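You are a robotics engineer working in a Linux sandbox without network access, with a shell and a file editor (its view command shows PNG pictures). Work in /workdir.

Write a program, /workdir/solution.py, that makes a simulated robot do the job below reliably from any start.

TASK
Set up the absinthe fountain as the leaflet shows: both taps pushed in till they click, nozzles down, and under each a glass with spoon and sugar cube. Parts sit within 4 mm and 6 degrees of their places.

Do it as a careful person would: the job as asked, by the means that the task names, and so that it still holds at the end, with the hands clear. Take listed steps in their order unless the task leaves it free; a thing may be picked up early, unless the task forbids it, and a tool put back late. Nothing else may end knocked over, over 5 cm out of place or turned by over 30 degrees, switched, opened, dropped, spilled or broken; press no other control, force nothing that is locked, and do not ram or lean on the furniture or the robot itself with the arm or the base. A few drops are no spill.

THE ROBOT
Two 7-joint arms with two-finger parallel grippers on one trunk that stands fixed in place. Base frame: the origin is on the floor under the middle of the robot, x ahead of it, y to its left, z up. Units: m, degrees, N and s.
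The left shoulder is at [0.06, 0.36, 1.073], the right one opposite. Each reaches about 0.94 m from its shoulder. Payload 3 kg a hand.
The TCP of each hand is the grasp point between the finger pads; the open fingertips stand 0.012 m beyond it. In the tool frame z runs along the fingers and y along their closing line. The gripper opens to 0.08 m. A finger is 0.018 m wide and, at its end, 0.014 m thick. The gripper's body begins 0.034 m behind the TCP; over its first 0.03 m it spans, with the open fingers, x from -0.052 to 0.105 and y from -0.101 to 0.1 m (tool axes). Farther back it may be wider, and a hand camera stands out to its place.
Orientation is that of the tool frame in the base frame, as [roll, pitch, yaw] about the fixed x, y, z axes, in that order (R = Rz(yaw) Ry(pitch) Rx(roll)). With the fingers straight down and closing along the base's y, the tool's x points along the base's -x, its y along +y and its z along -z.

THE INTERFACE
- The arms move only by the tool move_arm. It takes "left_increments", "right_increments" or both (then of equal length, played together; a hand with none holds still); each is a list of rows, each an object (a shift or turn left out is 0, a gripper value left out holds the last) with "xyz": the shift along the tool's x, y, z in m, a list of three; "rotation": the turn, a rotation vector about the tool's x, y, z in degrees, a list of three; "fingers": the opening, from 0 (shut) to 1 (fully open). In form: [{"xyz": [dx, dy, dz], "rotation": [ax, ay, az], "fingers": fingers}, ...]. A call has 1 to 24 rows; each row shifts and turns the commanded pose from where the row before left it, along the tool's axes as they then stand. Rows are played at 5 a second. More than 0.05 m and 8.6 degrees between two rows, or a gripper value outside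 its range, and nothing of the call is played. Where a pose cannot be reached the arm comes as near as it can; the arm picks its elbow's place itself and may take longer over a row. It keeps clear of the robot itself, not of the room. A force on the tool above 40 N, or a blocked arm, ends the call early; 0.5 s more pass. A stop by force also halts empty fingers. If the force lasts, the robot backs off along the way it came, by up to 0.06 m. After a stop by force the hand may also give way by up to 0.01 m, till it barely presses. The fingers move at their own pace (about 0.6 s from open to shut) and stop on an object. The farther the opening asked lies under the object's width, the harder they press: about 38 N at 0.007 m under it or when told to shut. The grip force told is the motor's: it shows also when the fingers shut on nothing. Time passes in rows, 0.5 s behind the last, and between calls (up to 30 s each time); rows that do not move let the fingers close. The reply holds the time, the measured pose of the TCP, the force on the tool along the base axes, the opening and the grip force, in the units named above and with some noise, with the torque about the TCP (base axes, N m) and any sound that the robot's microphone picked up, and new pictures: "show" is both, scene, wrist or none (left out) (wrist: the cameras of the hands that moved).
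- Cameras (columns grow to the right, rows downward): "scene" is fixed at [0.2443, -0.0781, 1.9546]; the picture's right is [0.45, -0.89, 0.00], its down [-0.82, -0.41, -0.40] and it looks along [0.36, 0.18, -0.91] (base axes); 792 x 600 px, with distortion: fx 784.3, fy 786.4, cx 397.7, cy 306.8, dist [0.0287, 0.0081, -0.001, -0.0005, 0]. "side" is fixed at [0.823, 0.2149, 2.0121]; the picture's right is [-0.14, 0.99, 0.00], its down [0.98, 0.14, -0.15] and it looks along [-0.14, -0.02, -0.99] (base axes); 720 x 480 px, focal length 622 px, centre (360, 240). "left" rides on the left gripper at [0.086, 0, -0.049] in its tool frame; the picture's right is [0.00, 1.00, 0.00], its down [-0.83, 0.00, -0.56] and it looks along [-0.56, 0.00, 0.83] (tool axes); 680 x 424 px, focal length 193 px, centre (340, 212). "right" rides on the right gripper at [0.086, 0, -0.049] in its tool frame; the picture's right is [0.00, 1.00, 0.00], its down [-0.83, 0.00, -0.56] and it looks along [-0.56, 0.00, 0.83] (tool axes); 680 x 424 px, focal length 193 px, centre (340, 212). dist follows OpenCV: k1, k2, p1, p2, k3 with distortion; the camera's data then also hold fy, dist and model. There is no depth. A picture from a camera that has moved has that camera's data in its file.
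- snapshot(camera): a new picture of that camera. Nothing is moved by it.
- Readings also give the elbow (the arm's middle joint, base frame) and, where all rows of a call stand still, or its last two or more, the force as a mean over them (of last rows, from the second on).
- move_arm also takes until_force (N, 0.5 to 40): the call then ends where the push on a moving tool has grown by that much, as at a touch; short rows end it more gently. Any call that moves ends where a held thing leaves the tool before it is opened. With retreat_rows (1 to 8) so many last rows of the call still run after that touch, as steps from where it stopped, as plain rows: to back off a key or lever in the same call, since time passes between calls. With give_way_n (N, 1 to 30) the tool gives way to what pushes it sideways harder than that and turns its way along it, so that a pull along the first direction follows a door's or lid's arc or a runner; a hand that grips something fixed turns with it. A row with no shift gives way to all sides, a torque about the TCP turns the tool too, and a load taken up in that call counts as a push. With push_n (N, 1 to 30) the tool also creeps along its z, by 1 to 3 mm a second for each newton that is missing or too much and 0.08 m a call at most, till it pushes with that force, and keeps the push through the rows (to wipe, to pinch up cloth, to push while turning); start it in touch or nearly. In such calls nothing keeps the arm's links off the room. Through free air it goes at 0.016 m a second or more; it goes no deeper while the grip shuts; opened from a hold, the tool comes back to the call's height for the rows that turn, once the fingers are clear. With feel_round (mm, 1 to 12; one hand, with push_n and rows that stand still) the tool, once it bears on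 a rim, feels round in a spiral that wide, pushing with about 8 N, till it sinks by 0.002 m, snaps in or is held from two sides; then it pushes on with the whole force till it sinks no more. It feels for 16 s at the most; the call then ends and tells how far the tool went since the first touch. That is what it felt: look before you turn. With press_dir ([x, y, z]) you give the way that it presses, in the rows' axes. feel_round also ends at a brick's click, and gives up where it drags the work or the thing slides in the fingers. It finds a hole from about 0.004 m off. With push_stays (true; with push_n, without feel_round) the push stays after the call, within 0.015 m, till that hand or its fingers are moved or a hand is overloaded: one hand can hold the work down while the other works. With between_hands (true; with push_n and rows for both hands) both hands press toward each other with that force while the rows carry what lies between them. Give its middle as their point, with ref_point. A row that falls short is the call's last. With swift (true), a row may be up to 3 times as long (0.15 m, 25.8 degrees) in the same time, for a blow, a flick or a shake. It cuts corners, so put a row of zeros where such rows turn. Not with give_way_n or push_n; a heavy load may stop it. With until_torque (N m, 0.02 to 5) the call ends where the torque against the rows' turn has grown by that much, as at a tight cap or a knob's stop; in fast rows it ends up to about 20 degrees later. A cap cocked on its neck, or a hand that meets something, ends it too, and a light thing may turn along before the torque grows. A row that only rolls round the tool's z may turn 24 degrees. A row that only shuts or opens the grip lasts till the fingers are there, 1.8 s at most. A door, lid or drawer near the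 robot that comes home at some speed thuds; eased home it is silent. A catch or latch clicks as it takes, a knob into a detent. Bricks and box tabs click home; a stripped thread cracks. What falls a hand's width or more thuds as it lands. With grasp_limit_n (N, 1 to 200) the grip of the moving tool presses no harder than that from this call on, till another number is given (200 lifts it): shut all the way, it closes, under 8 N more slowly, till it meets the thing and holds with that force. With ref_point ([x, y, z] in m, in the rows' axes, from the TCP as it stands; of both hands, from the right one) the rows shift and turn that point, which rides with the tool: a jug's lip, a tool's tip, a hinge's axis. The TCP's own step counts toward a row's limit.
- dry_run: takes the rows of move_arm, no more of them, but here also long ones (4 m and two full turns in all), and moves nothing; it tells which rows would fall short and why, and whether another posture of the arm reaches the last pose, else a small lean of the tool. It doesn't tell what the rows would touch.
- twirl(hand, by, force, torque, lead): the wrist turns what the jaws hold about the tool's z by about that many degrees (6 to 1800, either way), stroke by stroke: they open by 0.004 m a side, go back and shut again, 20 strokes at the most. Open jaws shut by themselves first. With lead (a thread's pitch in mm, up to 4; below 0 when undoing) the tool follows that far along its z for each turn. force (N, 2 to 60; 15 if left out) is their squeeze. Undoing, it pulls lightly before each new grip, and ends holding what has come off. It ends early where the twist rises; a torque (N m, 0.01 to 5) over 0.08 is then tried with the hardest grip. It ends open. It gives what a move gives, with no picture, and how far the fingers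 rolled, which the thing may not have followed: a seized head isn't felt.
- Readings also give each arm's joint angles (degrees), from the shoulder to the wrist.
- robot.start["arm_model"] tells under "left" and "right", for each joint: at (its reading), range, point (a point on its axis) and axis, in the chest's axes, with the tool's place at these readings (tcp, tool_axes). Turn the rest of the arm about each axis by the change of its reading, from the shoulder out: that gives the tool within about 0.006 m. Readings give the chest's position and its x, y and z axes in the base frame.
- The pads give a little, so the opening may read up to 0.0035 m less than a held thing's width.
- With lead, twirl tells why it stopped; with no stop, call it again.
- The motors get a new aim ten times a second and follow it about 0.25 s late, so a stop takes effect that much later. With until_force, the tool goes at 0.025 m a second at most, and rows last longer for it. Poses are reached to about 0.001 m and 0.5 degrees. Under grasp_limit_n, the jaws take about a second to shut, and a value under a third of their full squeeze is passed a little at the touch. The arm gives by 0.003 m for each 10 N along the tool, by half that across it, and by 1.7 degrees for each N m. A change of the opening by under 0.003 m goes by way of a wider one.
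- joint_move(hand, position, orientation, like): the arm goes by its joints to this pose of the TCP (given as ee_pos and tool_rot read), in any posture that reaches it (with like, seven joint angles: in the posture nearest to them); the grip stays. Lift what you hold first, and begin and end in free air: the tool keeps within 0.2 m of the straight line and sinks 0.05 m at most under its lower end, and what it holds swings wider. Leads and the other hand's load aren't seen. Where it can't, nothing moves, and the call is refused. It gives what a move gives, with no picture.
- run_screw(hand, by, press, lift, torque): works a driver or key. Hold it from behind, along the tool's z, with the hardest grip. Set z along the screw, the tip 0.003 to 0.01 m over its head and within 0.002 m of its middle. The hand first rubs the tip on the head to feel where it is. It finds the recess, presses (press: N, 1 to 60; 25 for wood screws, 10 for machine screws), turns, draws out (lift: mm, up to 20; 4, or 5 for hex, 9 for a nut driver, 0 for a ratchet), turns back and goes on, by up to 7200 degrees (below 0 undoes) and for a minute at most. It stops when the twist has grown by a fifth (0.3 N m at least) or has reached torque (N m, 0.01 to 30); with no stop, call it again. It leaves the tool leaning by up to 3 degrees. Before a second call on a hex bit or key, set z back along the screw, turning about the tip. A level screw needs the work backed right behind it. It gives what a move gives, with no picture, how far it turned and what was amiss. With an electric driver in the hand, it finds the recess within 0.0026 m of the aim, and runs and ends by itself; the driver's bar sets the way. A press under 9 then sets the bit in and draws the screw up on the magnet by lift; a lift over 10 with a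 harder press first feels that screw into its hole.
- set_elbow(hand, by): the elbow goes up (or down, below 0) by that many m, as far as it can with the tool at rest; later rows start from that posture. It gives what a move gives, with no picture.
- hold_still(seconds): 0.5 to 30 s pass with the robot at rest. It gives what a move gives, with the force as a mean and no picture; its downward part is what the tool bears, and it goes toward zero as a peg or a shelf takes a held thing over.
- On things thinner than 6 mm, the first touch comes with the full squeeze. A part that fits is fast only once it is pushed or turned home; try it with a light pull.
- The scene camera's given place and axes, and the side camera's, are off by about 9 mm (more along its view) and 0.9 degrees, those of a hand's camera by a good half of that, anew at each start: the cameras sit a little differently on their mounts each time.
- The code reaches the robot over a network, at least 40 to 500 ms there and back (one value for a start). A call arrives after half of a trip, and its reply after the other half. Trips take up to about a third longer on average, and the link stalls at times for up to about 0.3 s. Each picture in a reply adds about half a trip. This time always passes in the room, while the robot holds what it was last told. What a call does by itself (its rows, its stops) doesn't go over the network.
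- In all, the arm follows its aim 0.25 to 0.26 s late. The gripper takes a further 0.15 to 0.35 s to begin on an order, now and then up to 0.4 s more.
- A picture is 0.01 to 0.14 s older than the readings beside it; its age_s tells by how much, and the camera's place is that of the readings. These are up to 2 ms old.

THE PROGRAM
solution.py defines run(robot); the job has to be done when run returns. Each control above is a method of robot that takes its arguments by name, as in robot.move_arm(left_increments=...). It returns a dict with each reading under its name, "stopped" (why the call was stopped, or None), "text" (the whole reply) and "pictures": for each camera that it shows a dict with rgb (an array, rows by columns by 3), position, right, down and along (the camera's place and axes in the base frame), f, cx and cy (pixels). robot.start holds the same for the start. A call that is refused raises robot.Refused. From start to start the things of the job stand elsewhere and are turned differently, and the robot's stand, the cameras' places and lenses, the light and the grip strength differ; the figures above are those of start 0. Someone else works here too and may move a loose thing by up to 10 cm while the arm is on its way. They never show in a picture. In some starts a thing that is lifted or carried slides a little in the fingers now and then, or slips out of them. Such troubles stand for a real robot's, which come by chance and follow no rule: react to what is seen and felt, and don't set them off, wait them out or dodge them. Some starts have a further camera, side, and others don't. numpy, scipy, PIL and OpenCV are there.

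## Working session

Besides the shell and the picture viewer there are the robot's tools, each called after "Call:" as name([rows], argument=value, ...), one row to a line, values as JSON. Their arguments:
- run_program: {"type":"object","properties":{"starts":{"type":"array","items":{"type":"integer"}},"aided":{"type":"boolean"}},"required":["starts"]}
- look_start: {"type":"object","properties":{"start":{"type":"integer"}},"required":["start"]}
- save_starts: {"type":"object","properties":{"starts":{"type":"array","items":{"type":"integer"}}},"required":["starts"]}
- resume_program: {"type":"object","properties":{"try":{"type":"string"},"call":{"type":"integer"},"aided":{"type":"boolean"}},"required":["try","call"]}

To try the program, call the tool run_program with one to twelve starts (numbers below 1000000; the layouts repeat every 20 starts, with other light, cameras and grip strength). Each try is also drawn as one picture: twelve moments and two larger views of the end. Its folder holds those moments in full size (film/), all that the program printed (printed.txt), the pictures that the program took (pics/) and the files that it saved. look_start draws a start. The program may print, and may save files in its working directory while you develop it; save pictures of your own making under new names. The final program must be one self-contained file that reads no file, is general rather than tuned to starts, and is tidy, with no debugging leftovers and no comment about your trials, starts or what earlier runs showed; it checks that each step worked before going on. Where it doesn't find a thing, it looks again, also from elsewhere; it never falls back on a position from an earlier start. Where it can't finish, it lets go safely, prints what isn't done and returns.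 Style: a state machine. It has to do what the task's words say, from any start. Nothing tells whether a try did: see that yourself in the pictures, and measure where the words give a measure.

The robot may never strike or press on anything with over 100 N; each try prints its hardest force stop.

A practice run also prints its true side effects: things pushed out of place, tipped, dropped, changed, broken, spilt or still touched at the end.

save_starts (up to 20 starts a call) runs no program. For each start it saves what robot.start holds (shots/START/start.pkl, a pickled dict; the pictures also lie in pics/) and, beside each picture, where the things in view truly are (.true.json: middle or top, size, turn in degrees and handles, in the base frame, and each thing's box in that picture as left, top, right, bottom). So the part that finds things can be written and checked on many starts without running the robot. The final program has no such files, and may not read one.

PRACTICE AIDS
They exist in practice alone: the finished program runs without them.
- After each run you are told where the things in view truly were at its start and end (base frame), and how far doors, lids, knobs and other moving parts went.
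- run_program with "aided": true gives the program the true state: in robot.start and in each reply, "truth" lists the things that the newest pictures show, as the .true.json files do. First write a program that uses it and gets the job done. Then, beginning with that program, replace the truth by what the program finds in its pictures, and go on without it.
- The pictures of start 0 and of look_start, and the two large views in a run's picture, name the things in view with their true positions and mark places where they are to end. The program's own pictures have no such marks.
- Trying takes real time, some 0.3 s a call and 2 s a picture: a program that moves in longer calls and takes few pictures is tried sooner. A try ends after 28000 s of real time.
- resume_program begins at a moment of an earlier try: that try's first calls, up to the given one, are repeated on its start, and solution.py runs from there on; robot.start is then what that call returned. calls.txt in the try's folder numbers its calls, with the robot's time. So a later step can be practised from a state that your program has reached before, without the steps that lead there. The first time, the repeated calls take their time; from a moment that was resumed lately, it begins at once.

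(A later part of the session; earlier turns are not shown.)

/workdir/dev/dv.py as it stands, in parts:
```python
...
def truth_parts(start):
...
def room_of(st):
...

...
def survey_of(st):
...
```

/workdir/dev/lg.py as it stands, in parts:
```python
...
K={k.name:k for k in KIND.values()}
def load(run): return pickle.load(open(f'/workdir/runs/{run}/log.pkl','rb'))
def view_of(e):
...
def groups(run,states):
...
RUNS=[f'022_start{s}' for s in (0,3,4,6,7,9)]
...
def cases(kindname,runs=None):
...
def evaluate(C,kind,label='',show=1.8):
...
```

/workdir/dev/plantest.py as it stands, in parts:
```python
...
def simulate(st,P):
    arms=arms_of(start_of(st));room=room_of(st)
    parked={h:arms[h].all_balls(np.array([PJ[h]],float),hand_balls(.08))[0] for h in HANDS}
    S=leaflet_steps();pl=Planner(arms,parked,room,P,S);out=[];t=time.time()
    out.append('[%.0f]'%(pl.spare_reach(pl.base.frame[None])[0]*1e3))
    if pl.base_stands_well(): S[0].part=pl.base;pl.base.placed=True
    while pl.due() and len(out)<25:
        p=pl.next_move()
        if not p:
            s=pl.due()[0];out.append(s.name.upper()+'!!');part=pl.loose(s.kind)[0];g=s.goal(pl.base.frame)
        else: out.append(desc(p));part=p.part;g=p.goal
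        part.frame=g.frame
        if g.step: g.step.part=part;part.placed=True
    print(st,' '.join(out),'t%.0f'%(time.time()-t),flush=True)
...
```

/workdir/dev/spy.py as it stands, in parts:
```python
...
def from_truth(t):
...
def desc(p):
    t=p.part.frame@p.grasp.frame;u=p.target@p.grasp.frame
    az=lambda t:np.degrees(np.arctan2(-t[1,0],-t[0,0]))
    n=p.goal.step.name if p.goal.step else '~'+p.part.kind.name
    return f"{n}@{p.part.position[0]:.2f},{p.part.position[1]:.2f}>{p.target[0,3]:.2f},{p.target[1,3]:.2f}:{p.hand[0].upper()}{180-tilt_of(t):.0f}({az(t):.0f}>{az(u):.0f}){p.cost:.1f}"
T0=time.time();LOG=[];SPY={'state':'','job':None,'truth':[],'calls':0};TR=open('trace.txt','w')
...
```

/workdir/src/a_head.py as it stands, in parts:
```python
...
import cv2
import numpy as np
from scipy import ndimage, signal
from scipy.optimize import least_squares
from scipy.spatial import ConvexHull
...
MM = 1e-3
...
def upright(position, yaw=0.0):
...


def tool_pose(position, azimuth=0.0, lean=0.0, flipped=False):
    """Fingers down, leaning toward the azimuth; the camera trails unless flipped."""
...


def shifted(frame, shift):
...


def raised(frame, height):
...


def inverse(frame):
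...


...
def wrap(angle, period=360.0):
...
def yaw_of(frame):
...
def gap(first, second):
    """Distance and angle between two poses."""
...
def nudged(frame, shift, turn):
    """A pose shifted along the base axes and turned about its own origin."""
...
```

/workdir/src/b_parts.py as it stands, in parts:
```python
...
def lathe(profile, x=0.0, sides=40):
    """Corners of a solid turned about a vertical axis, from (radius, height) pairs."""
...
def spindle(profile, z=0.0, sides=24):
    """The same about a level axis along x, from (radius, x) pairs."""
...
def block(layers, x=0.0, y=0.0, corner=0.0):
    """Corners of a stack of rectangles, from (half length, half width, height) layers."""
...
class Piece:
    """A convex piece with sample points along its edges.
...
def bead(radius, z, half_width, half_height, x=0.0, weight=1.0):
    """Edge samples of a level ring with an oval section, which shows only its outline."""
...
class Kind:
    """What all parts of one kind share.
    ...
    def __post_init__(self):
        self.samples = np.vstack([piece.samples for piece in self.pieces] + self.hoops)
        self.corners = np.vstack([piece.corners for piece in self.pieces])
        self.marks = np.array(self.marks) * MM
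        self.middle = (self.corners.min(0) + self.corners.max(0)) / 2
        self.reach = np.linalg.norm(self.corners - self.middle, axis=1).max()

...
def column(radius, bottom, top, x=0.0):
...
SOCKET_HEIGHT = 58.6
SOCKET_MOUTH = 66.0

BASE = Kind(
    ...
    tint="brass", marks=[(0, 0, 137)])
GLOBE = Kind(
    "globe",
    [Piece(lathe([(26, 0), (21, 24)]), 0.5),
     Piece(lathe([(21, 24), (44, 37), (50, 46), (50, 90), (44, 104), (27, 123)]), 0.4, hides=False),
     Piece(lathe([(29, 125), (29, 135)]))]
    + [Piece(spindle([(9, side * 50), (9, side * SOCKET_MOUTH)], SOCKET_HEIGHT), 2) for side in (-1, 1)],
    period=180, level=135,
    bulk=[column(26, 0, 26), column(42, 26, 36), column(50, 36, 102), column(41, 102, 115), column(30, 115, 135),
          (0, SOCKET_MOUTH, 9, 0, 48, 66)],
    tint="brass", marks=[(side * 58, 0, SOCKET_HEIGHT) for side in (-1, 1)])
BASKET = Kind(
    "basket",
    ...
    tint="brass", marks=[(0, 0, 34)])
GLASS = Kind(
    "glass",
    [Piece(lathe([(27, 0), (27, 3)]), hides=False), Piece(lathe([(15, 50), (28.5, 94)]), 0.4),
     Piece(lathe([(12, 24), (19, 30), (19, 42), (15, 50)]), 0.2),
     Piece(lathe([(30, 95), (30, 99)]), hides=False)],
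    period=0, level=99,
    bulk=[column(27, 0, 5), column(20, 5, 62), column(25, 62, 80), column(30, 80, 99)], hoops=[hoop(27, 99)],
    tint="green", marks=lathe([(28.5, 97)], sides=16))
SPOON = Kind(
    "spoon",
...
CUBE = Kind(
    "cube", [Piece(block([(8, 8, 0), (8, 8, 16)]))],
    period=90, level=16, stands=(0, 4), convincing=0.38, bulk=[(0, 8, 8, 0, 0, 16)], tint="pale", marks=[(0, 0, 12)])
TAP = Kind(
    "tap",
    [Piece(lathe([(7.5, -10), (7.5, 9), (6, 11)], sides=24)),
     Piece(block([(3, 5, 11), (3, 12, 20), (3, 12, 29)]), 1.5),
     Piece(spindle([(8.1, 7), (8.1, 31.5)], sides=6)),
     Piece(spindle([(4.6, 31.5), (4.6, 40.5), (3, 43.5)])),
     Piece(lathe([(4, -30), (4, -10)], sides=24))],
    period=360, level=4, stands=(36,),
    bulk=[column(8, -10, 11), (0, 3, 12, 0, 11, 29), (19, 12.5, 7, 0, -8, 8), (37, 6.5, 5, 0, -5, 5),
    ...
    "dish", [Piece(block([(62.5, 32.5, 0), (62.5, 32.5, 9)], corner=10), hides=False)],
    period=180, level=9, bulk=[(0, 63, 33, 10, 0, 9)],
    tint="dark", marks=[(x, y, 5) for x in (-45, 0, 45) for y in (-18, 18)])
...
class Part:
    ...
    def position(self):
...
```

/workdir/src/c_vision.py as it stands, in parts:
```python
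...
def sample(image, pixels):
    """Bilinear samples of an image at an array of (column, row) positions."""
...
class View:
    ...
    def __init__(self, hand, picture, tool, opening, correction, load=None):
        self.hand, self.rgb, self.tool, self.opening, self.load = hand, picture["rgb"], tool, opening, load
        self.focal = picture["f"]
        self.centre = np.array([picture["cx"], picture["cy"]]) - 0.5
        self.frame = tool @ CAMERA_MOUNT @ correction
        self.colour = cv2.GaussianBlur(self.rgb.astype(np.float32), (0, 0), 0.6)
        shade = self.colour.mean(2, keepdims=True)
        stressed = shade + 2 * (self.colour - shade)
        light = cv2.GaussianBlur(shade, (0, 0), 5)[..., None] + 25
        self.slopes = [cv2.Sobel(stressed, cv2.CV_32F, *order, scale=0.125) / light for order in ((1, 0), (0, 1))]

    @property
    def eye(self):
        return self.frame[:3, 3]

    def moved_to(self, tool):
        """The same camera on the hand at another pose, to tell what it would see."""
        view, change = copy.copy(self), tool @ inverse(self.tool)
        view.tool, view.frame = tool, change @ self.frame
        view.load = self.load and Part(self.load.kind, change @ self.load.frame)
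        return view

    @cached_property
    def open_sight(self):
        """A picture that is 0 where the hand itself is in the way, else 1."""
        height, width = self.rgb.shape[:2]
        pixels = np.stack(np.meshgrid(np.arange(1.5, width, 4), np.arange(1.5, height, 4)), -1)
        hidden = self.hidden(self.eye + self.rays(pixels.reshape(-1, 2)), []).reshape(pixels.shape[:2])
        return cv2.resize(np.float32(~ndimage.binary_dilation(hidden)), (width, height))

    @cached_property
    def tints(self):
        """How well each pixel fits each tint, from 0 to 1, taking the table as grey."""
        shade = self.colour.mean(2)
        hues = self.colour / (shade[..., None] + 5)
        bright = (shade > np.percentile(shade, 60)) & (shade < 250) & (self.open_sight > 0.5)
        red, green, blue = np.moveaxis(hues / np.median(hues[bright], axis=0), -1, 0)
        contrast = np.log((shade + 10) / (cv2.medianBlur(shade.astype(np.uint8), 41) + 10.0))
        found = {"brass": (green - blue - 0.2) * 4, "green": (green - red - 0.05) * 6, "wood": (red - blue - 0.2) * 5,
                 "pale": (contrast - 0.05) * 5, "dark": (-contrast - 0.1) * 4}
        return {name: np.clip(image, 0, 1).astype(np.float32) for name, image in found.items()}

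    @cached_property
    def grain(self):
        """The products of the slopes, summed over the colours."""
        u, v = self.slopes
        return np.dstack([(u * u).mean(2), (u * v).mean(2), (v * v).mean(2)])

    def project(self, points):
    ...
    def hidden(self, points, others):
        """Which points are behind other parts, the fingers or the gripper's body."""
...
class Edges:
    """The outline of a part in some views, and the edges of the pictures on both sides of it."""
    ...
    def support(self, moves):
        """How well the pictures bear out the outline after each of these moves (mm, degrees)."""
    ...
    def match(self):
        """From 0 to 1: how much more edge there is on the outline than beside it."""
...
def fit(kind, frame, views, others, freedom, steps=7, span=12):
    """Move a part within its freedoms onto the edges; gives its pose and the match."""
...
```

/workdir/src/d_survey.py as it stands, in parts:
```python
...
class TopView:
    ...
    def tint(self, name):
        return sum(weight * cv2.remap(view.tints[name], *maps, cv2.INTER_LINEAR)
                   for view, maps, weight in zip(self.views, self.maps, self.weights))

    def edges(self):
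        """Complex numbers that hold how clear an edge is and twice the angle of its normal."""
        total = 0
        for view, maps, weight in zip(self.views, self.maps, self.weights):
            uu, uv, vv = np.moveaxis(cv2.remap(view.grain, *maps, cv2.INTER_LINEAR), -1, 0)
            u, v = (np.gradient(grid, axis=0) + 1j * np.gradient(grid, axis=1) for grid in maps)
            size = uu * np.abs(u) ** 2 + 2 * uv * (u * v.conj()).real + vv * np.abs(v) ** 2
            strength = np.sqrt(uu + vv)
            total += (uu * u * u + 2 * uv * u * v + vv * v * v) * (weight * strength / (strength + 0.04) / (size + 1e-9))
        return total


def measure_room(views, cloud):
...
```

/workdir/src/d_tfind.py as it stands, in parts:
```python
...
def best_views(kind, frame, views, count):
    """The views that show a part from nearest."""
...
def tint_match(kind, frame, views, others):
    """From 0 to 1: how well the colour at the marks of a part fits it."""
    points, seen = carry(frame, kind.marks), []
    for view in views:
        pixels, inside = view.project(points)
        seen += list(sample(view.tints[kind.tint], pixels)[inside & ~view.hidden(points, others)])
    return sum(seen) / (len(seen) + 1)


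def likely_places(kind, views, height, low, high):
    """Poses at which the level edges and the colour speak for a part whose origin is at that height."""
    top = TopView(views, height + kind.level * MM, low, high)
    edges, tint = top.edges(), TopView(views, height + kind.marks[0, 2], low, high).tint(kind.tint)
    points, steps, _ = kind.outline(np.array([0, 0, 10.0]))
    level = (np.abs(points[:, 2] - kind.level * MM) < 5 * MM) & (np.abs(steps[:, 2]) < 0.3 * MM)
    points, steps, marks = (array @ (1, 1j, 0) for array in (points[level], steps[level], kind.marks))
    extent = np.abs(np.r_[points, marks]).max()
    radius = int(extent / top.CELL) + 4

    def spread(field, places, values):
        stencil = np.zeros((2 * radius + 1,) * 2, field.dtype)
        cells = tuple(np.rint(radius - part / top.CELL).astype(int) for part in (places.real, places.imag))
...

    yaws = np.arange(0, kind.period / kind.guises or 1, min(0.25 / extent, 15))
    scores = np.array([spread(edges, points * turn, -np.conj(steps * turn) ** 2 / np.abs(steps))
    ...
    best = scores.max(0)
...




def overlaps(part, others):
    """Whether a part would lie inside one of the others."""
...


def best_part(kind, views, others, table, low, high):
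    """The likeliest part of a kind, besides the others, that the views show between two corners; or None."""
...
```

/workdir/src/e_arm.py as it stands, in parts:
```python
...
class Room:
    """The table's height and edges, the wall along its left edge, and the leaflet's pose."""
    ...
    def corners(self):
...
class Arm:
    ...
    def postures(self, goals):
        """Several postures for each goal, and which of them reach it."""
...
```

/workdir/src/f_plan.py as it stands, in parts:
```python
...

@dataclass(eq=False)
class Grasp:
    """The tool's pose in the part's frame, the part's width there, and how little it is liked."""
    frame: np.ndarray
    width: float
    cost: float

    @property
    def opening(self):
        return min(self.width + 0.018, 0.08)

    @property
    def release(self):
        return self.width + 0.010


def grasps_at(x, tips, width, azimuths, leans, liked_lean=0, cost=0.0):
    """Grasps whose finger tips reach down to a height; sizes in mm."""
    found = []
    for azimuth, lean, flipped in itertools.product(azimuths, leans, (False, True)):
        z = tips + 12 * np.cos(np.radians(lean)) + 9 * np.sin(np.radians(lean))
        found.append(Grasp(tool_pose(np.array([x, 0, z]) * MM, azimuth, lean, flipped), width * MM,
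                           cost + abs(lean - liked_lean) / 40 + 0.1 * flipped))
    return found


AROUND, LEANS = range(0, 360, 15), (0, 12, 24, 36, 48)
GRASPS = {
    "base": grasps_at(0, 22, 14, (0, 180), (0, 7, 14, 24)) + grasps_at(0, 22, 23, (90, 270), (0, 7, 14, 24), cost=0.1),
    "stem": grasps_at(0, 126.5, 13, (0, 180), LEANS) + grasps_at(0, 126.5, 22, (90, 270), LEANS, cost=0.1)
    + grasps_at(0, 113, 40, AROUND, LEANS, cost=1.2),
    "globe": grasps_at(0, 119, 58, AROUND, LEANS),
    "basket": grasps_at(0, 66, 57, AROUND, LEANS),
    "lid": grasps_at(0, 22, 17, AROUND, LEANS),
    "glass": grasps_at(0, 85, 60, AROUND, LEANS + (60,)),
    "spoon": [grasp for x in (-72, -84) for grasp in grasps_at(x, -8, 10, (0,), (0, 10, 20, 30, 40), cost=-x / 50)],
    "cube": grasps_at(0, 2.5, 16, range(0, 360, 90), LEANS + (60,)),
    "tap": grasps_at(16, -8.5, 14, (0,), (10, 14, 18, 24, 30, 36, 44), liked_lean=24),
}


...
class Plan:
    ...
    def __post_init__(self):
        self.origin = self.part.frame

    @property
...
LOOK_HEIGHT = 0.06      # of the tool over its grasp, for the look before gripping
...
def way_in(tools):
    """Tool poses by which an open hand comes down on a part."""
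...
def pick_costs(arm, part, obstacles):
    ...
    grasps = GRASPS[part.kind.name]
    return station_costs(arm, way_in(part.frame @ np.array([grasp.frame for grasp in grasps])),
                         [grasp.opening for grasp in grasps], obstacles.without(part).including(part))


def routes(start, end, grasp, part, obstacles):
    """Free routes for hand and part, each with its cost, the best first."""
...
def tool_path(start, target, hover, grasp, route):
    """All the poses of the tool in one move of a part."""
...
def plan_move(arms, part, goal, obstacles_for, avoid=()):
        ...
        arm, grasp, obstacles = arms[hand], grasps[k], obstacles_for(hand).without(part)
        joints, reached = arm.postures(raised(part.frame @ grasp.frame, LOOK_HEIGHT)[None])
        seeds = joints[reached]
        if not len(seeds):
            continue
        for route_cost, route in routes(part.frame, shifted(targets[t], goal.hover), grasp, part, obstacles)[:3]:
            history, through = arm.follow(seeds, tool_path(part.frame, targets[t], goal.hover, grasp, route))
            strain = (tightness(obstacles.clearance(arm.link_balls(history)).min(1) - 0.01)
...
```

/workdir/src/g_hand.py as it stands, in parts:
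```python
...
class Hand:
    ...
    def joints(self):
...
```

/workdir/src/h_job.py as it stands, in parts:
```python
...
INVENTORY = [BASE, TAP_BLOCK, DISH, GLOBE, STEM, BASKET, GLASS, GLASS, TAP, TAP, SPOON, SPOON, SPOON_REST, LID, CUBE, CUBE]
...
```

```bash
cd /workdir; cp -r src /tmp/src_old; python3 - <<'E'
import re
s=open('src/b_parts.py').read()
old=s[s.index('GLOBE = Kind('):s.index('BASKET = Kind(')]
new='''GLOBE = Kind(
    "globe",
    [Piece(lathe([(26, 0), (21.8, 24.8)]), 0.5),
     Piece(lathe([(21.8, 24.8), (44.8, 37), (50, 46), (50, 86.8), (42.4, 103.2), (27.8, 123)]), 0.4, hides=False),
     Piece(lathe([(29, 125), (29, 135.4)]))]
    + [Piece(spindle([(9, side * 50.8), (9, side * 65.2)], 57), 4) for side in (-1, 1)],
    period=180, level=135,
    bulk=[column(26, 0, 26), column(42, 26, 36), column(50, 36, 102), column(41, 102, 115), column(30, 115, 135),
          (0, 66, 9, 0, 48, 66)],
    tint="brass", marks=[(side * 58, 0, SOCKET_HEIGHT) for side in (-1, 1)])
'''
s=s.replace(old,new).replace('SOCKET_MOUTH = 66.0\n','')
old=s[s.index('GLASS = Kind('):s.index('SPOON = Kind(')]
new='''GLASS = Kind(
    "glass",
    [Piece(lathe([(14.5, 50), (28.2, 94)]), 0.8), Piece(lathe([(12, 24), (18.7, 31.5), (18.7, 42), (14.5, 50)]), 0.5)],
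    period=0, level=96,
    bulk=[column(27, 0, 5), column(20, 5, 62), column(25, 62, 80), column(30, 80, 99)],
    hoops=[bead(28.5, 96, 1.8, 2.2), bead(26, 3.5, 1.3, 2)],
    tint="green", marks=lathe([(28.5, 97)], sides=16))
'''
s=s.replace(old,new)
s=s.replace('[Piece(block([(8, 8, 0), (8, 8, 16)]))]','[Piece(block([(7.8, 7.8, 0.4), (7.8, 7.8, 16)]))]')
old=s[s.index('    [Piece(lathe([(7.5, -10)'):s.index('    period=360, level=4, stands=(36,)')]
new='''    [Piece(lathe([(7.5, -9), (7.5, 9.25)], sides=24)),
     Piece(block([(2.5, 5, 12), (2.5, 11.5, 20.75), (2.5, 11.5, 29.25)]), 1.5),
     Piece(spindle([(8.5, 8.5), (8.5, 30.5)], sides=6)),
     Piece(spindle([(4.6, 31.5), (4.6, 40.5), (3, 43.5)])),
     Piece(lathe([(3.2, -28.5), (3.2, -10)], sides=24))],
'''
s=s.replace(old,new)
s=s.replace('''        self.corners = np.vstack([piece.corners for piece in self.pieces])
''','''        self.corners = np.vstack([piece.corners for piece in self.pieces] + [ring[::40, :3] for ring in self.hoops])
''')
s=s.replace('period=180, level=9, bulk=[(0, 63, 33, 10, 0, 9)],','period=180, level=9, bulk=[(0, 63, 33, 0, 0, 11)],')
open('src/b_parts.py','w').write(s)
E
cat > /tmp/ev.py <<'E'
exec(open('/workdir/dev/lg.py').read())
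for n in sys.argv[1:]:
    evaluate(cases(n),K[n])
E
(python3 /tmp/ev.py base stem globe basket lid > /tmp/o1 2>&1 &  python3 /tmp/ev.py glass spoon cube tap > /tmp/o2 2>&1; wait); cat /tmp/o1 /tmp/o2
```

```text
 base aim n19 rms1.11 max1.7 yaw0.6 m0.34/0.29 | look n1 rms0.66 max0.7 yaw0.2 m0.36/0.36 | check n1 rms0.39 max0.4 yaw0.0 m0.32/0.32 |
 stem look n6 rms0.65 max1.0 yaw0.9 m0.47/0.44 | check n6 rms0.70 max1.0 yaw1.2 m0.47/0.42 | aim n6 rms0.59 max1.0 yaw2.3 m0.31/0.21 |
 globe look n7 rms0.77 max1.1 yaw0.4 m0.39/0.33 | check n6 rms0.56 max0.9 yaw0.2 m0.39/0.31 | aim n16 rms0.63 max1.2 yaw1.4 m0.34/0.22 |
 basket look n6 rms0.68 max1.2 yaw0.0 m0.47/0.38 | check n6 rms0.55 max0.8 yaw0.0 m0.51/0.45 | aim n6 rms0.81 max1.1 yaw0.0 m0.49/0.41 |
 lid look n6 rms0.51 max0.8 yaw0.0 m0.44/0.38 | check n6 rms0.43 max0.9 yaw0.0 m0.50/0.40 |
 glass look n16 rms0.78 max1.4 yaw0.0 m0.35/0.30 | check n15 rms0.80 max1.6 yaw0.0 m0.35/0.28 | aim n14 rms1.46 max2.6 yaw0.0 m0.27/0.21 | t0a10:2.6 t3a9:2.1 t7a9:1.8 t7a10:1.9 t7a12:1.8 t9a8:2.1
 spoon look n14 rms0.91 max1.3 yaw0.4 m0.58/0.46 | check n14 rms0.86 max1.5 yaw0.6 m0.51/0.43 | aim n15 rms0.70 max1.2 yaw1.2 m0.45/0.29 |
 cube look n21 rms0.84 max2.7 yaw3.2 m0.46/0.32 | check n19 rms1.20 max3.1 yaw5.0 m0.42/0.23 | t7c14:3.1 t9l10:2.7 t9c11:3.1
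 tap look n10 rms2.40 max6.5 yaw4.6 m0.41/0.22 | check n7 rms1.38 max2.7 yaw2.6 m0.37/0.16 | t3c15:2.0 t3l16:6.5 t7c16:2.7 t7l17:2.7
```

```bash
cd /workdir; python3 - <<'E'
s=open('src/c_vision.py').read()
s=s.replace('''        self.colour = cv2.GaussianBlur(self.rgb.astype(np.float32), (0, 0), 0.6)
        shade = self.colour.mean(2, keepdims=True)
        stressed = shade + 2 * (self.colour - shade)
''','''        colour = self.colour
        shade = colour.mean(2, keepdims=True)
        stressed = shade + 2 * (colour - shade)
''')
s=s.replace('''    @property
    def eye(self):
        return self.frame[:3, 3]
''','''    @property
    def eye(self):
        return self.frame[:3, 3]

    @property
    def colour(self):
        return cv2.GaussianBlur(self.rgb.astype(np.float32), (0, 0), 0.6)
''')
s=s.replace('''        """How well each pixel fits each tint, from 0 to 1, taking the table as grey."""
        shade = self.colour.mean(2)
        hues = self.colour / (shade[..., None] + 5)
''','''        """How well each pixel fits each tint, from 0 to 255, taking the table as grey."""
        shade = self.colour.mean(2)
        hues = self.colour / (shade[..., None] + 5)
''')
s=s.replace('''np.clip(image, 0, 1).astype(np.float32) for''','''np.uint8(255 * np.clip(image, 0, 1)) for''')
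s=s.replace('''    @cached_property
    def grain(self):
        """The products of the slopes, summed over the colours."""
        u, v = self.slopes
        return np.dstack([(u * u).mean(2), (u * v).mean(2), (v * v).mean(2)])
''','''    def grain(self):
        """The products of the slopes, averaged over the colours."""
        u, v = self.slopes
        return [cv2.transform(product, np.full((1, 3), 1 / 3)) for product in (u * u, u * v, v * v)]
''')
s=s.replace('''    def moved_to(self, tool):''','''    def showing(self, other):
        """This view with the edges of another picture of the same camera."""
        view = copy.copy(self)
        view.slopes = other.slopes
        return view

    def moved_to(self, tool):''')
s=s.rstrip('\n')+'''


def held_pose(first, later):
    """The held part's pose in the tool frame, by how its edges have slid from a first picture to later ones."""
    kind, frame, tool = first.load.kind, first.load.frame, first.tool
    swing = np.cross(np.radians(tool[:3, 1]), frame[:3, 3] - tool[:3, 3]) / MM
    freedom = np.array([np.r_[6 * tool[:3, 0], 0, 0, 0], np.r_[6 * tool[:3, 2], 0, 0, 0], 5 * np.r_[swing, tool[:3, 1]]]
                       + [np.r_[0, 0, 0, 12 * frame[:3, 0]]] * (kind is TAP))
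    edges = Edges(kind, frame, [first], [], 3)
    pattern = edges.votes - edges.votes.mean(1, keepdims=True)
    votes = np.mean([Edges(kind, frame, [first.showing(view)], [], 23).votes for view in later], axis=0)
    likeness = np.einsum("ijk,ik->ij", sliding_window_view(votes, pattern.shape[1], 1), pattern)
    edges.votes = ndimage.gaussian_filter1d(likeness, 0.7) / ((pattern ** 2).sum(1) @ edges.weights + 1e-6)
    edges.offsets = np.linspace(-20, 20, likeness.shape[1])
    best = np.zeros(len(freedom))
    for size in (1, 0.3, 0.1):
        trials = best + size * np.array(list(itertools.product(np.linspace(-1, 1, 7), repeat=len(freedom))))
        best = trials[np.argmax(edges.support(trials @ freedom) - 0.03 * (trials ** 2).sum(1))]
    move = best @ freedom
    slid, unmoved = edges.support(np.array([move, 0 * move]))
    return inverse(tool) @ (nudged(frame, move[:3] * MM, move[3:]) if slid > unmoved + 0.25 else frame)


'''
open('src/c_vision.py','w').write(s)
s=open('src/a_head.py').read()
s=s.replace('import numpy as np\n','import numpy as np\nfrom numpy.lib.stride_tricks import sliding_window_view\n')
open('src/a_head.py','w').write(s)
s=open('src/d_survey.py').read()
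s=s.replace('''                   for view, maps, weight in zip(self.views, self.maps, self.weights))

    def edges''','''                   for view, maps, weight in zip(self.views, self.maps, self.weights)) / 255

    def edges''')
s=s.replace('''np.moveaxis(cv2.remap(view.grain, *maps, cv2.INTER_LINEAR), -1, 0)''','''(cv2.remap(product, *maps, cv2.INTER_LINEAR) for product in view.grain())''')
open('src/d_survey.py','w').write(s)
s=open('src/d_tfind.py').read()
s=s.replace('''list(sample(view.tints[kind.tint], pixels)[inside & ~view.hidden(points, others)])''','''list(sample(view.tints[kind.tint], pixels)[inside & ~view.hidden(points, others)] / 255)''')
old=s[s.index('    yaws = np.arange(0'):s.index('def overlaps')]
new='''    best, yaws = np.full(tint.shape, -np.inf), np.zeros(tint.shape)
    for yaw in np.arange(0, kind.period / kind.guises or 1, min(0.25 / extent, 15)):
        turn = np.exp(1j * np.radians(yaw))
        score = (spread(edges, points * turn, -np.conj(steps * turn) ** 2 / np.abs(steps))
                 + 0.25 * spread(tint, marks * turn, np.ones(len(marks))))
        yaws[score > best] = yaw
        best = np.maximum(best, score)
    cells = np.argwhere(best == ndimage.maximum_filter(best, 13))
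    cells = cells[np.argsort(-best[tuple(cells.T)])[:60]]
    return [upright((top.xs[i], top.ys[j], height), yaws[i, j]) for i, j in cells]


'''
s=s.replace(old,new)
open('src/d_tfind.py','w').write(s)
E
sed -i 's/ *for v in vs: v.colour=None//' dev/opt.py
cat > dev/findtest.py <<'E'
import time,resource
exec(open('/workdir/dev/dv.py').read())
_fit=fit;SC=[]
for st in map(int,sys.argv[1:]):
    V,cloud=survey_of(st);room=measure_room(V,cloud);T=truth_parts(st%20);P=[];out=[];t0=time.time()
    pickle.dump(vars(room),open(f'/workdir/dev/room{st%20}.pkl','wb'))
    for k in INVENTORY:
        p=best_part(k,V,P,room.table,*room.corners())
        tt=[q for q in T if q.kind is k]
        if not p: out.append(k.name+' NONE!!!');continue
        near=best_views(k,p.frame,V,5);sc=Edges(k,p.frame,near,P,5).match()+.1*tint_match(k,p.frame,near,P)
        P.append(p)
        if not tt: out.append(k.name[-5:]+' %.2f(?)'%sc);continue
        q=min(tt,key=lambda q:np.linalg.norm(q.position-p.position));d=(p.position-q.position)*1e3;a=wrap(yaw_of(p.frame)-yaw_of(q.frame),k.period) if k.period else 0
        out.append(k.name[-5:]+' %.2f'%sc+('(%.1f,%.1f,%.1f;%.0f)!!!'%(*d,a) if np.abs(d).max()>2 or abs(a)>5 else ''))
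    print(st,'t%.0f'%(time.time()-t0),'MB',resource.getrusage(0).ru_maxrss//1024,' '.join(out),flush=True)
    del V,near
E
export OMP_NUM_THREADS=1 OPENBLAS_NUM_THREADS=1
(python3 dev/findtest.py 21 22 24 25 26 > /tmp/o1 2>&1 &  python3 dev/findtest.py 28 31 33 35 36 > /tmp/o2 2>&1; wait); cat /tmp/o1 /tmp/o2
```

```text
21 t53 MB 403 base 0.45 block 0.45(?) dish 0.41 globe 0.40 stem 0.48 asket 0.39 glass 0.44 glass 0.43 tap 0.43 tap 0.37 spoon 0.67 spoon 0.61  rest 0.41 lid 0.51 cube 0.57 cube 0.55
22 t52 MB 409 base 0.42 block 0.44 dish 0.37 globe 0.43 stem 0.47 asket 0.32 glass 0.45 glass 0.43 tap 0.39 tap 0.37 spoon 0.62 spoon 0.60  rest 0.39 lid 0.44 cube 0.54 cube 0.51
24 t50 MB 413 base 0.50 block 0.51 dish 0.39 globe 0.43 stem 0.56 asket 0.40 glass 0.39 glass 0.39 tap 0.42 tap 0.42 spoon 0.70 spoon 0.63  rest 0.35 lid 0.52 cube 0.63 cube 0.51
25 t52 MB 417 base 0.49 block 0.55 dish 0.43 globe 0.43 stem 0.53 asket 0.39 glass 0.47 glass 0.47 tap 0.47 tap 0.43 spoon 0.72 spoon 0.70  rest 0.42 lid 0.52 cube 0.62 cube 0.59
26 t55 MB 420 base 0.46 block 0.48 dish 0.41 globe 0.41 stem 0.50 asket 0.43 glass 0.42 glass 0.41 tap 0.45 tap 0.42 spoon 0.59 spoon 0.57  rest 0.38 lid 0.51 cube 0.58 cube 0.51
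28 t53 MB 402 base 0.48 block 0.50 dish 0.41 globe 0.42 stem 0.52 asket 0.37 glass 0.46 glass 0.45 tap 0.46 tap 0.44 spoon 0.69 spoon 0.64  rest 0.41 lid 0.55 cube 0.56 cube 0.55
31 t54 MB 438 base 0.48 block 0.51 dish 0.39 globe 0.41 stem 0.50 asket 0.35 glass 0.43 glass 0.42 tap 0.44 tap 0.41 spoon 0.64 spoon 0.58  rest 0.37 lid 0.55 cube 0.57 cube 0.52
33 t52 MB 438 base 0.49 block 0.49 dish 0.39 globe 0.43 stem 0.48 asket 0.46 glass 0.44 glass 0.44 tap 0.43 tap 0.43 spoon 0.62 spoon 0.61  rest 0.39 lid 0.38 cube 0.53 cube 0.52
35 t55 MB 441 base 0.46 block 0.47 dish 0.35 globe 0.42 stem 0.49 asket 0.36 glass 0.44 glass 0.42 tap 0.39 tap 0.38 spoon 0.64 spoon 0.59  rest 0.36 lid 0.35 cube 0.53 cube 0.50
36 t56 MB 441 base 0.47 block 0.48 dish 0.42 globe 0.44 stem 0.54 asket 0.43 glass 0.42 glass 0.41 tap 0.44 tap 0.42 spoon 0.64 spoon 0.61  rest 0.33 lid 0.51 cube 0.57 cube 0.52
```

```bash
cd /workdir; python3 - <<'E'
s=open('src/f_plan.py').read()
old=s[s.index('@dataclass(eq=False)\nclass Grasp'):s.index('AROUND, LEANS')]
new='''@dataclass(eq=False)
class Grasp:
    """A way to hold a part.

    frame:   the tool's pose in the part's frame
    width:   of the part between the fingers
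    cost:    how little it is liked
    play:    how much wider the fingers open to let go
    twist:   by how much the closing fingers turn the part
    """
    frame: np.ndarray
    width: float
    cost: float
    play: float
    twist: float

    @property
    def opening(self):
        return min(self.width + 0.018, 0.08)

    @property
    def release(self):
        return self.width + self.play

    def start(self, part):
        """The part's pose once the fingers have closed."""
        return part.frame @ upright((0, 0, 0), self.twist)

    def tool(self, part):
        return self.start(part) @ self.frame


def grasps_at(x, tips, width, azimuths, leans, liked_lean=0, cost=0.0, play=10, twist=0):
    """Grasps whose finger tips reach down to a height; sizes in mm."""
    found = []
    for azimuth, lean, flipped in itertools.product(azimuths, leans, (False, True)):
        z = tips + 12 * np.cos(np.radians(lean)) + 9 * np.sin(np.radians(lean))
        found.append(Grasp(tool_pose(np.array([x, 0, z]) * MM, azimuth, lean, flipped), width * MM,
                           cost + abs(lean - liked_lean) / 40 + 0.1 * flipped, play * MM, twist))
    return found


'''
s=s.replace(old,new)
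s=s.replace('AROUND, LEANS = range(0, 360, 15), (0, 12, 24, 36, 48)','AROUND, SIDES, LEANS = range(0, 360, 15), range(0, 360, 90), (0, 12, 24, 36, 48)')
s=s.replace('''    "cube": grasps_at(0, 2.5, 16, range(0, 360, 90), LEANS + (60,)),
''','''    "cube": [grasp for tips, cost in ((2.5, 0), (7, 0.5)) for twist in (0, -22, 22)
             for grasp in grasps_at(0, tips, 16, SIDES, LEANS + (60,), cost=cost + abs(twist) / 15, twist=twist)]
    + grasps_at(0, 10.5, 16, SIDES, (0,), cost=1.5),
''')
s=s.replace('grasps_at(16, -8.5, 14, (0,), (10, 14, 18, 24, 30, 36, 44), liked_lean=24)','grasps_at(16, -8.5, 16, (0,), (10, 14, 18, 24, 30, 36, 44), liked_lean=24, play=16)')
s=s.replace('''        self.origin = self.part.frame
''','''        self.origin = self.grasp.start(self.part)
''')
s=s.replace('way_in(part.frame @ np.array([grasp.frame for grasp in grasps])),','way_in(np.array([grasp.tool(part) for grasp in grasps])),')
s=s.replace('''        joints, reached = arm.postures(raised(part.frame @ grasp.frame, LOOK_HEIGHT)[None])
        seeds = joints[reached]
''','''        joints, reached = arm.postures(raised(grasp.tool(part), LOOK_HEIGHT)[None])
        seeds, start = joints[reached], grasp.start(part)
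''')
s=s.replace('routes(part.frame, shifted(targets[t]','routes(start, shifted(targets[t]').replace('tool_path(part.frame, targets[t]','tool_path(start, targets[t]')
open('src/f_plan.py','w').write(s)
s=open('dev/plantest.py').read()
s=s.replace("room=room_of(st)","room=Room(**pickle.load(open(f'/workdir/dev/room{st}.pkl','rb'))) if os.path.exists(f'/workdir/dev/room{st}.pkl') else room_of(st)")
s=s.replace("t=p.part.frame@p.grasp.frame;","t=p.grasp.tool(p.part);").replace("){p.cost:.1f}\"","){p.cost:.1f}\"+('TW' if p.grasp.twist else '')")
open('dev/plantest.py','w').write(s)
E
sed -i 's/t=p.part.frame@p.grasp.frame;/t=p.grasp.tool(p.part);/' dev/spy.py
export OMP_NUM_THREADS=1 OPENBLAS_NUM_THREADS=1
(python3 dev/plantest.py 1 > /tmp/o1 2>&1 &  python3 dev/plantest.py 15 > /tmp/o2 2>&1; wait); cat /tmp/o1 /tmp/o2; python3 - <<'E'
exec(open('/workdir/dev/dv.py').read())
for st in (1,15):
    print(pickle.load(open(f'/workdir/dev/room{st}.pkl','rb')))
    print([(p.kind.name,*p.position[:2].round(3).tolist(),round(yaw_of(p.frame))) for p in truth_parts(st)])
E
```

```text
1 [10] base@0.76,0.10:L0(-76>-90)1.2 stem:L0(-154>180)1.6 glob:L0(90>30)3.0 bask:L12(-14>-15)2.9 lid:L12(50>45)2.5 rgla:R36(98>90)1.8 ~gla@0.61,0.10:R12(3>-0)2.1 lgla:L36(-75>-75)2.4 lspo:L10(3>-0)3.5 rspo:L10(3>-0)3.0 rcub:R48(-145>-90)3.7 ~cub@0.55,-0.05:R36(-155>-180)6.6TW lcub:L24(-90>-90)3.9 rtap:R24(15>90)2.6 ltap:L24(15>-90)2.8 t41
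15 [-11] base@0.80,0.27:L0(90>84)1.1 stem:L0(-79>-6)2.5 glob:L0(-39>24)2.9 bask:L0(4>9)3.0 lid:L24(79>69)2.5 lgla:L36(-58>-66)2.9 rgla:R48(15>24)3.4 lspo:L10(13>-6)3.8 rspo:L10(13>-6)3.2 rcub:L24(26>84)5.8TW ~cub@0.58,0.13:R48(170>174)5.8TW lcub:L36(-6>-96)4.6 rtap:L24(18>84)2.6 ltap:L24(18>-96)2.8 t32
{'table': np.float64(0.7398422852872555), 'front': 0.5114972591400146, 'back': np.float64(0.924276750095308), 'right': -0.4294974207878113, 'wall': 0.5785096287727356, 'leaflet': array([[ 0.5 , -0.03, -0.87,  1.  ],
       [ 0.01,  1.  , -0.02,  0.15],
       [ 0.87,  0.  ,  0.5 ,  0.87],
       [ 0.  ,  0.  ,  0.  ,  1.  ]])}
[('glass', 0.883, -0.352, -177), ('glass', 0.779, -0.241, -112), ('spoon', 0.635, -0.103, 3), ('spoon', 0.639, -0.169, 3), ('base', 0.764, 0.102, -76), ('globe', 0.57, 0.301, -30), ('lid', 0.761, 0.483, -25), ('stem', 0.779, 0.366, 116), ('tap', 0.56, 0.14, 15), ('tap', 0.586, 0.043, 15), ('basket', 0.592, 0.437, 151), ('spoon rest', 0.62, -0.136, -87), ('cube', 0.897, -0.089, 3), ('cube', 0.781, -0.171, -55), ('dish', 0.66, -0.285, 0)]
{'table': np.float64(0.7405474209178744), 'front': 0.5114972591400146, 'back': np.float64(0.9402864024754983), 'right': -0.27949637174606323, 'wall': 0.7285106778144836, 'leaflet': array([[ 0.5 ,  0.08, -0.86,  1.01],
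       [-0.04,  1.  ,  0.07,  0.17],
       [ 0.87,  0.  ,  0.5 ,  0.87],
       [ 0.  ,  0.  ,  0.  ,  1.  ]])}
[('glass', 0.779, -0.023, 2), ('glass', 0.833, -0.167, 150), ('spoon', 0.65, 0.025, 13), ('spoon', 0.665, -0.039, 13), ('base', 0.81, 0.212, -90), ('globe', 0.73, 0.471, 21), ('lid', 0.751, 0.674, 169), ('stem', 0.589, 0.473, 11), ('tap', 0.587, 0.34, 18), ('tap', 0.618, 0.245, 18), ('basket', 0.589, 0.573, -71), ('spoon rest', 0.642, -0.01, -77), ('cube', 0.891, -0.093, -122), ('cube', 0.698, 0.138, 4), ('dish', 0.66, -0.135, 0), ('tap block', 0.62, 0.299, -72)]
```

```bash
cd /workdir; cat > /tmp/t4.py <<'E'
exec(open('/workdir/dev/lg.py').read())
def socket_freedom(frame):
    along,across=frame[:3,0],frame[:3,1]
    return np.array([np.r_[5*along,0,0,0],np.r_[2*across,0,0,0],np.r_[0,0,0,10*along]])
for run in RUNS:
  for g in groups(run,('check',)):
    e=g[0]
    if e['part'][0]!='tap': continue
    fr=e['part'][1]
    others=[Part(K[n],f) for n,f,p in e['parts'] if gap(f,fr)[0]>1e-6]
    V=[view_of(x) for x in g];out=[]
    for vs in (V,V[:1],V[1:]):
        f,m=fit(TAP,fr,vs,others,socket_freedom(fr))
        d=inverse(fr)@f
        out.append('%s roll %.1f m%.2f'%(d[:3,3]*1e3,Rotation.from_matrix(d[:3,:3]).as_rotvec(degrees=True)[0],m))
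    t=min([t for t in e['truth'] if t['name']=='fountain tap'],key=lambda t:np.linalg.norm(from_truth(t).position-fr[:3,3]))
    print(run[-1],e['move'],*out,t['size'],t['tilt'],t['yaw'],(inverse(fr)@from_truth(t).frame)[:3,3]*1e3)
E
python3 /tmp/t4.py
```

```text
3 14 [-0.83  0.11  0.  ] roll -0.4 m0.45 [-1.15 -0.02  0.  ] roll -0.6 m0.43 [-0.78  0.16  0.  ] roll -0.3 m0.46 [0.024, 0.059, 0.051] 90 -175.0 [-0.99  0.03  0.19]
3 15 [6.66 2.75 0.  ] roll -1.1 m0.10 [ 7.25 -0.19  0.  ] roll 8.6 m0.11 [-5.91  2.92  0.  ] roll 5.1 m0.16 [0.024, 0.059, 0.051] 96 4.0 [-4.1   3.5  -4.81]
4 14 [-0.91  1.29  0.  ] roll 0.5 m0.44 [-1.3   1.25  0.  ] roll 0.6 m0.44 [-0.81  1.28  0.  ] roll 0.5 m0.42 [0.024, 0.059, 0.051] 90 179.0 [-1.7   1.67  0.83]
4 15 [-1.6   1.67  0.  ] roll -0.5 m0.45 [-1.93  1.36  0.  ] roll -0.5 m0.47 [-1.87  1.85  0.  ] roll -0.9 m0.42 [0.024, 0.059, 0.051] 90 -1.0 [-2.14  1.24  0.83]
6 15 [-0.43  0.61  0.  ] roll -0.0 m0.46 [-0.99  0.34  0.  ] roll 0.0 m0.43 [-0.5  0.8  0. ] roll 0.1 m0.48 [0.024, 0.059, 0.051] 90 -177.0 [0.19 0.59 0.07]
6 16 [-1.33  0.9   0.  ] roll 0.7 m0.40 [-2.37  0.73  0.  ] roll 0.8 m0.44 [-1.6   1.09  0.  ] roll 0.3 m0.37 [0.024, 0.059, 0.051] 90 2.0 [-0.84  1.24  0.07]
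7 16 [-2.09  0.64  0.  ] roll 6.2 m0.45 [-2.59  0.81  0.  ] roll 5.9 m0.45 [-2.19  0.51  0.  ] roll 6.4 m0.45 [0.024, 0.059, 0.051] 90 179.0 [-1.67  0.79 -0.56]
```

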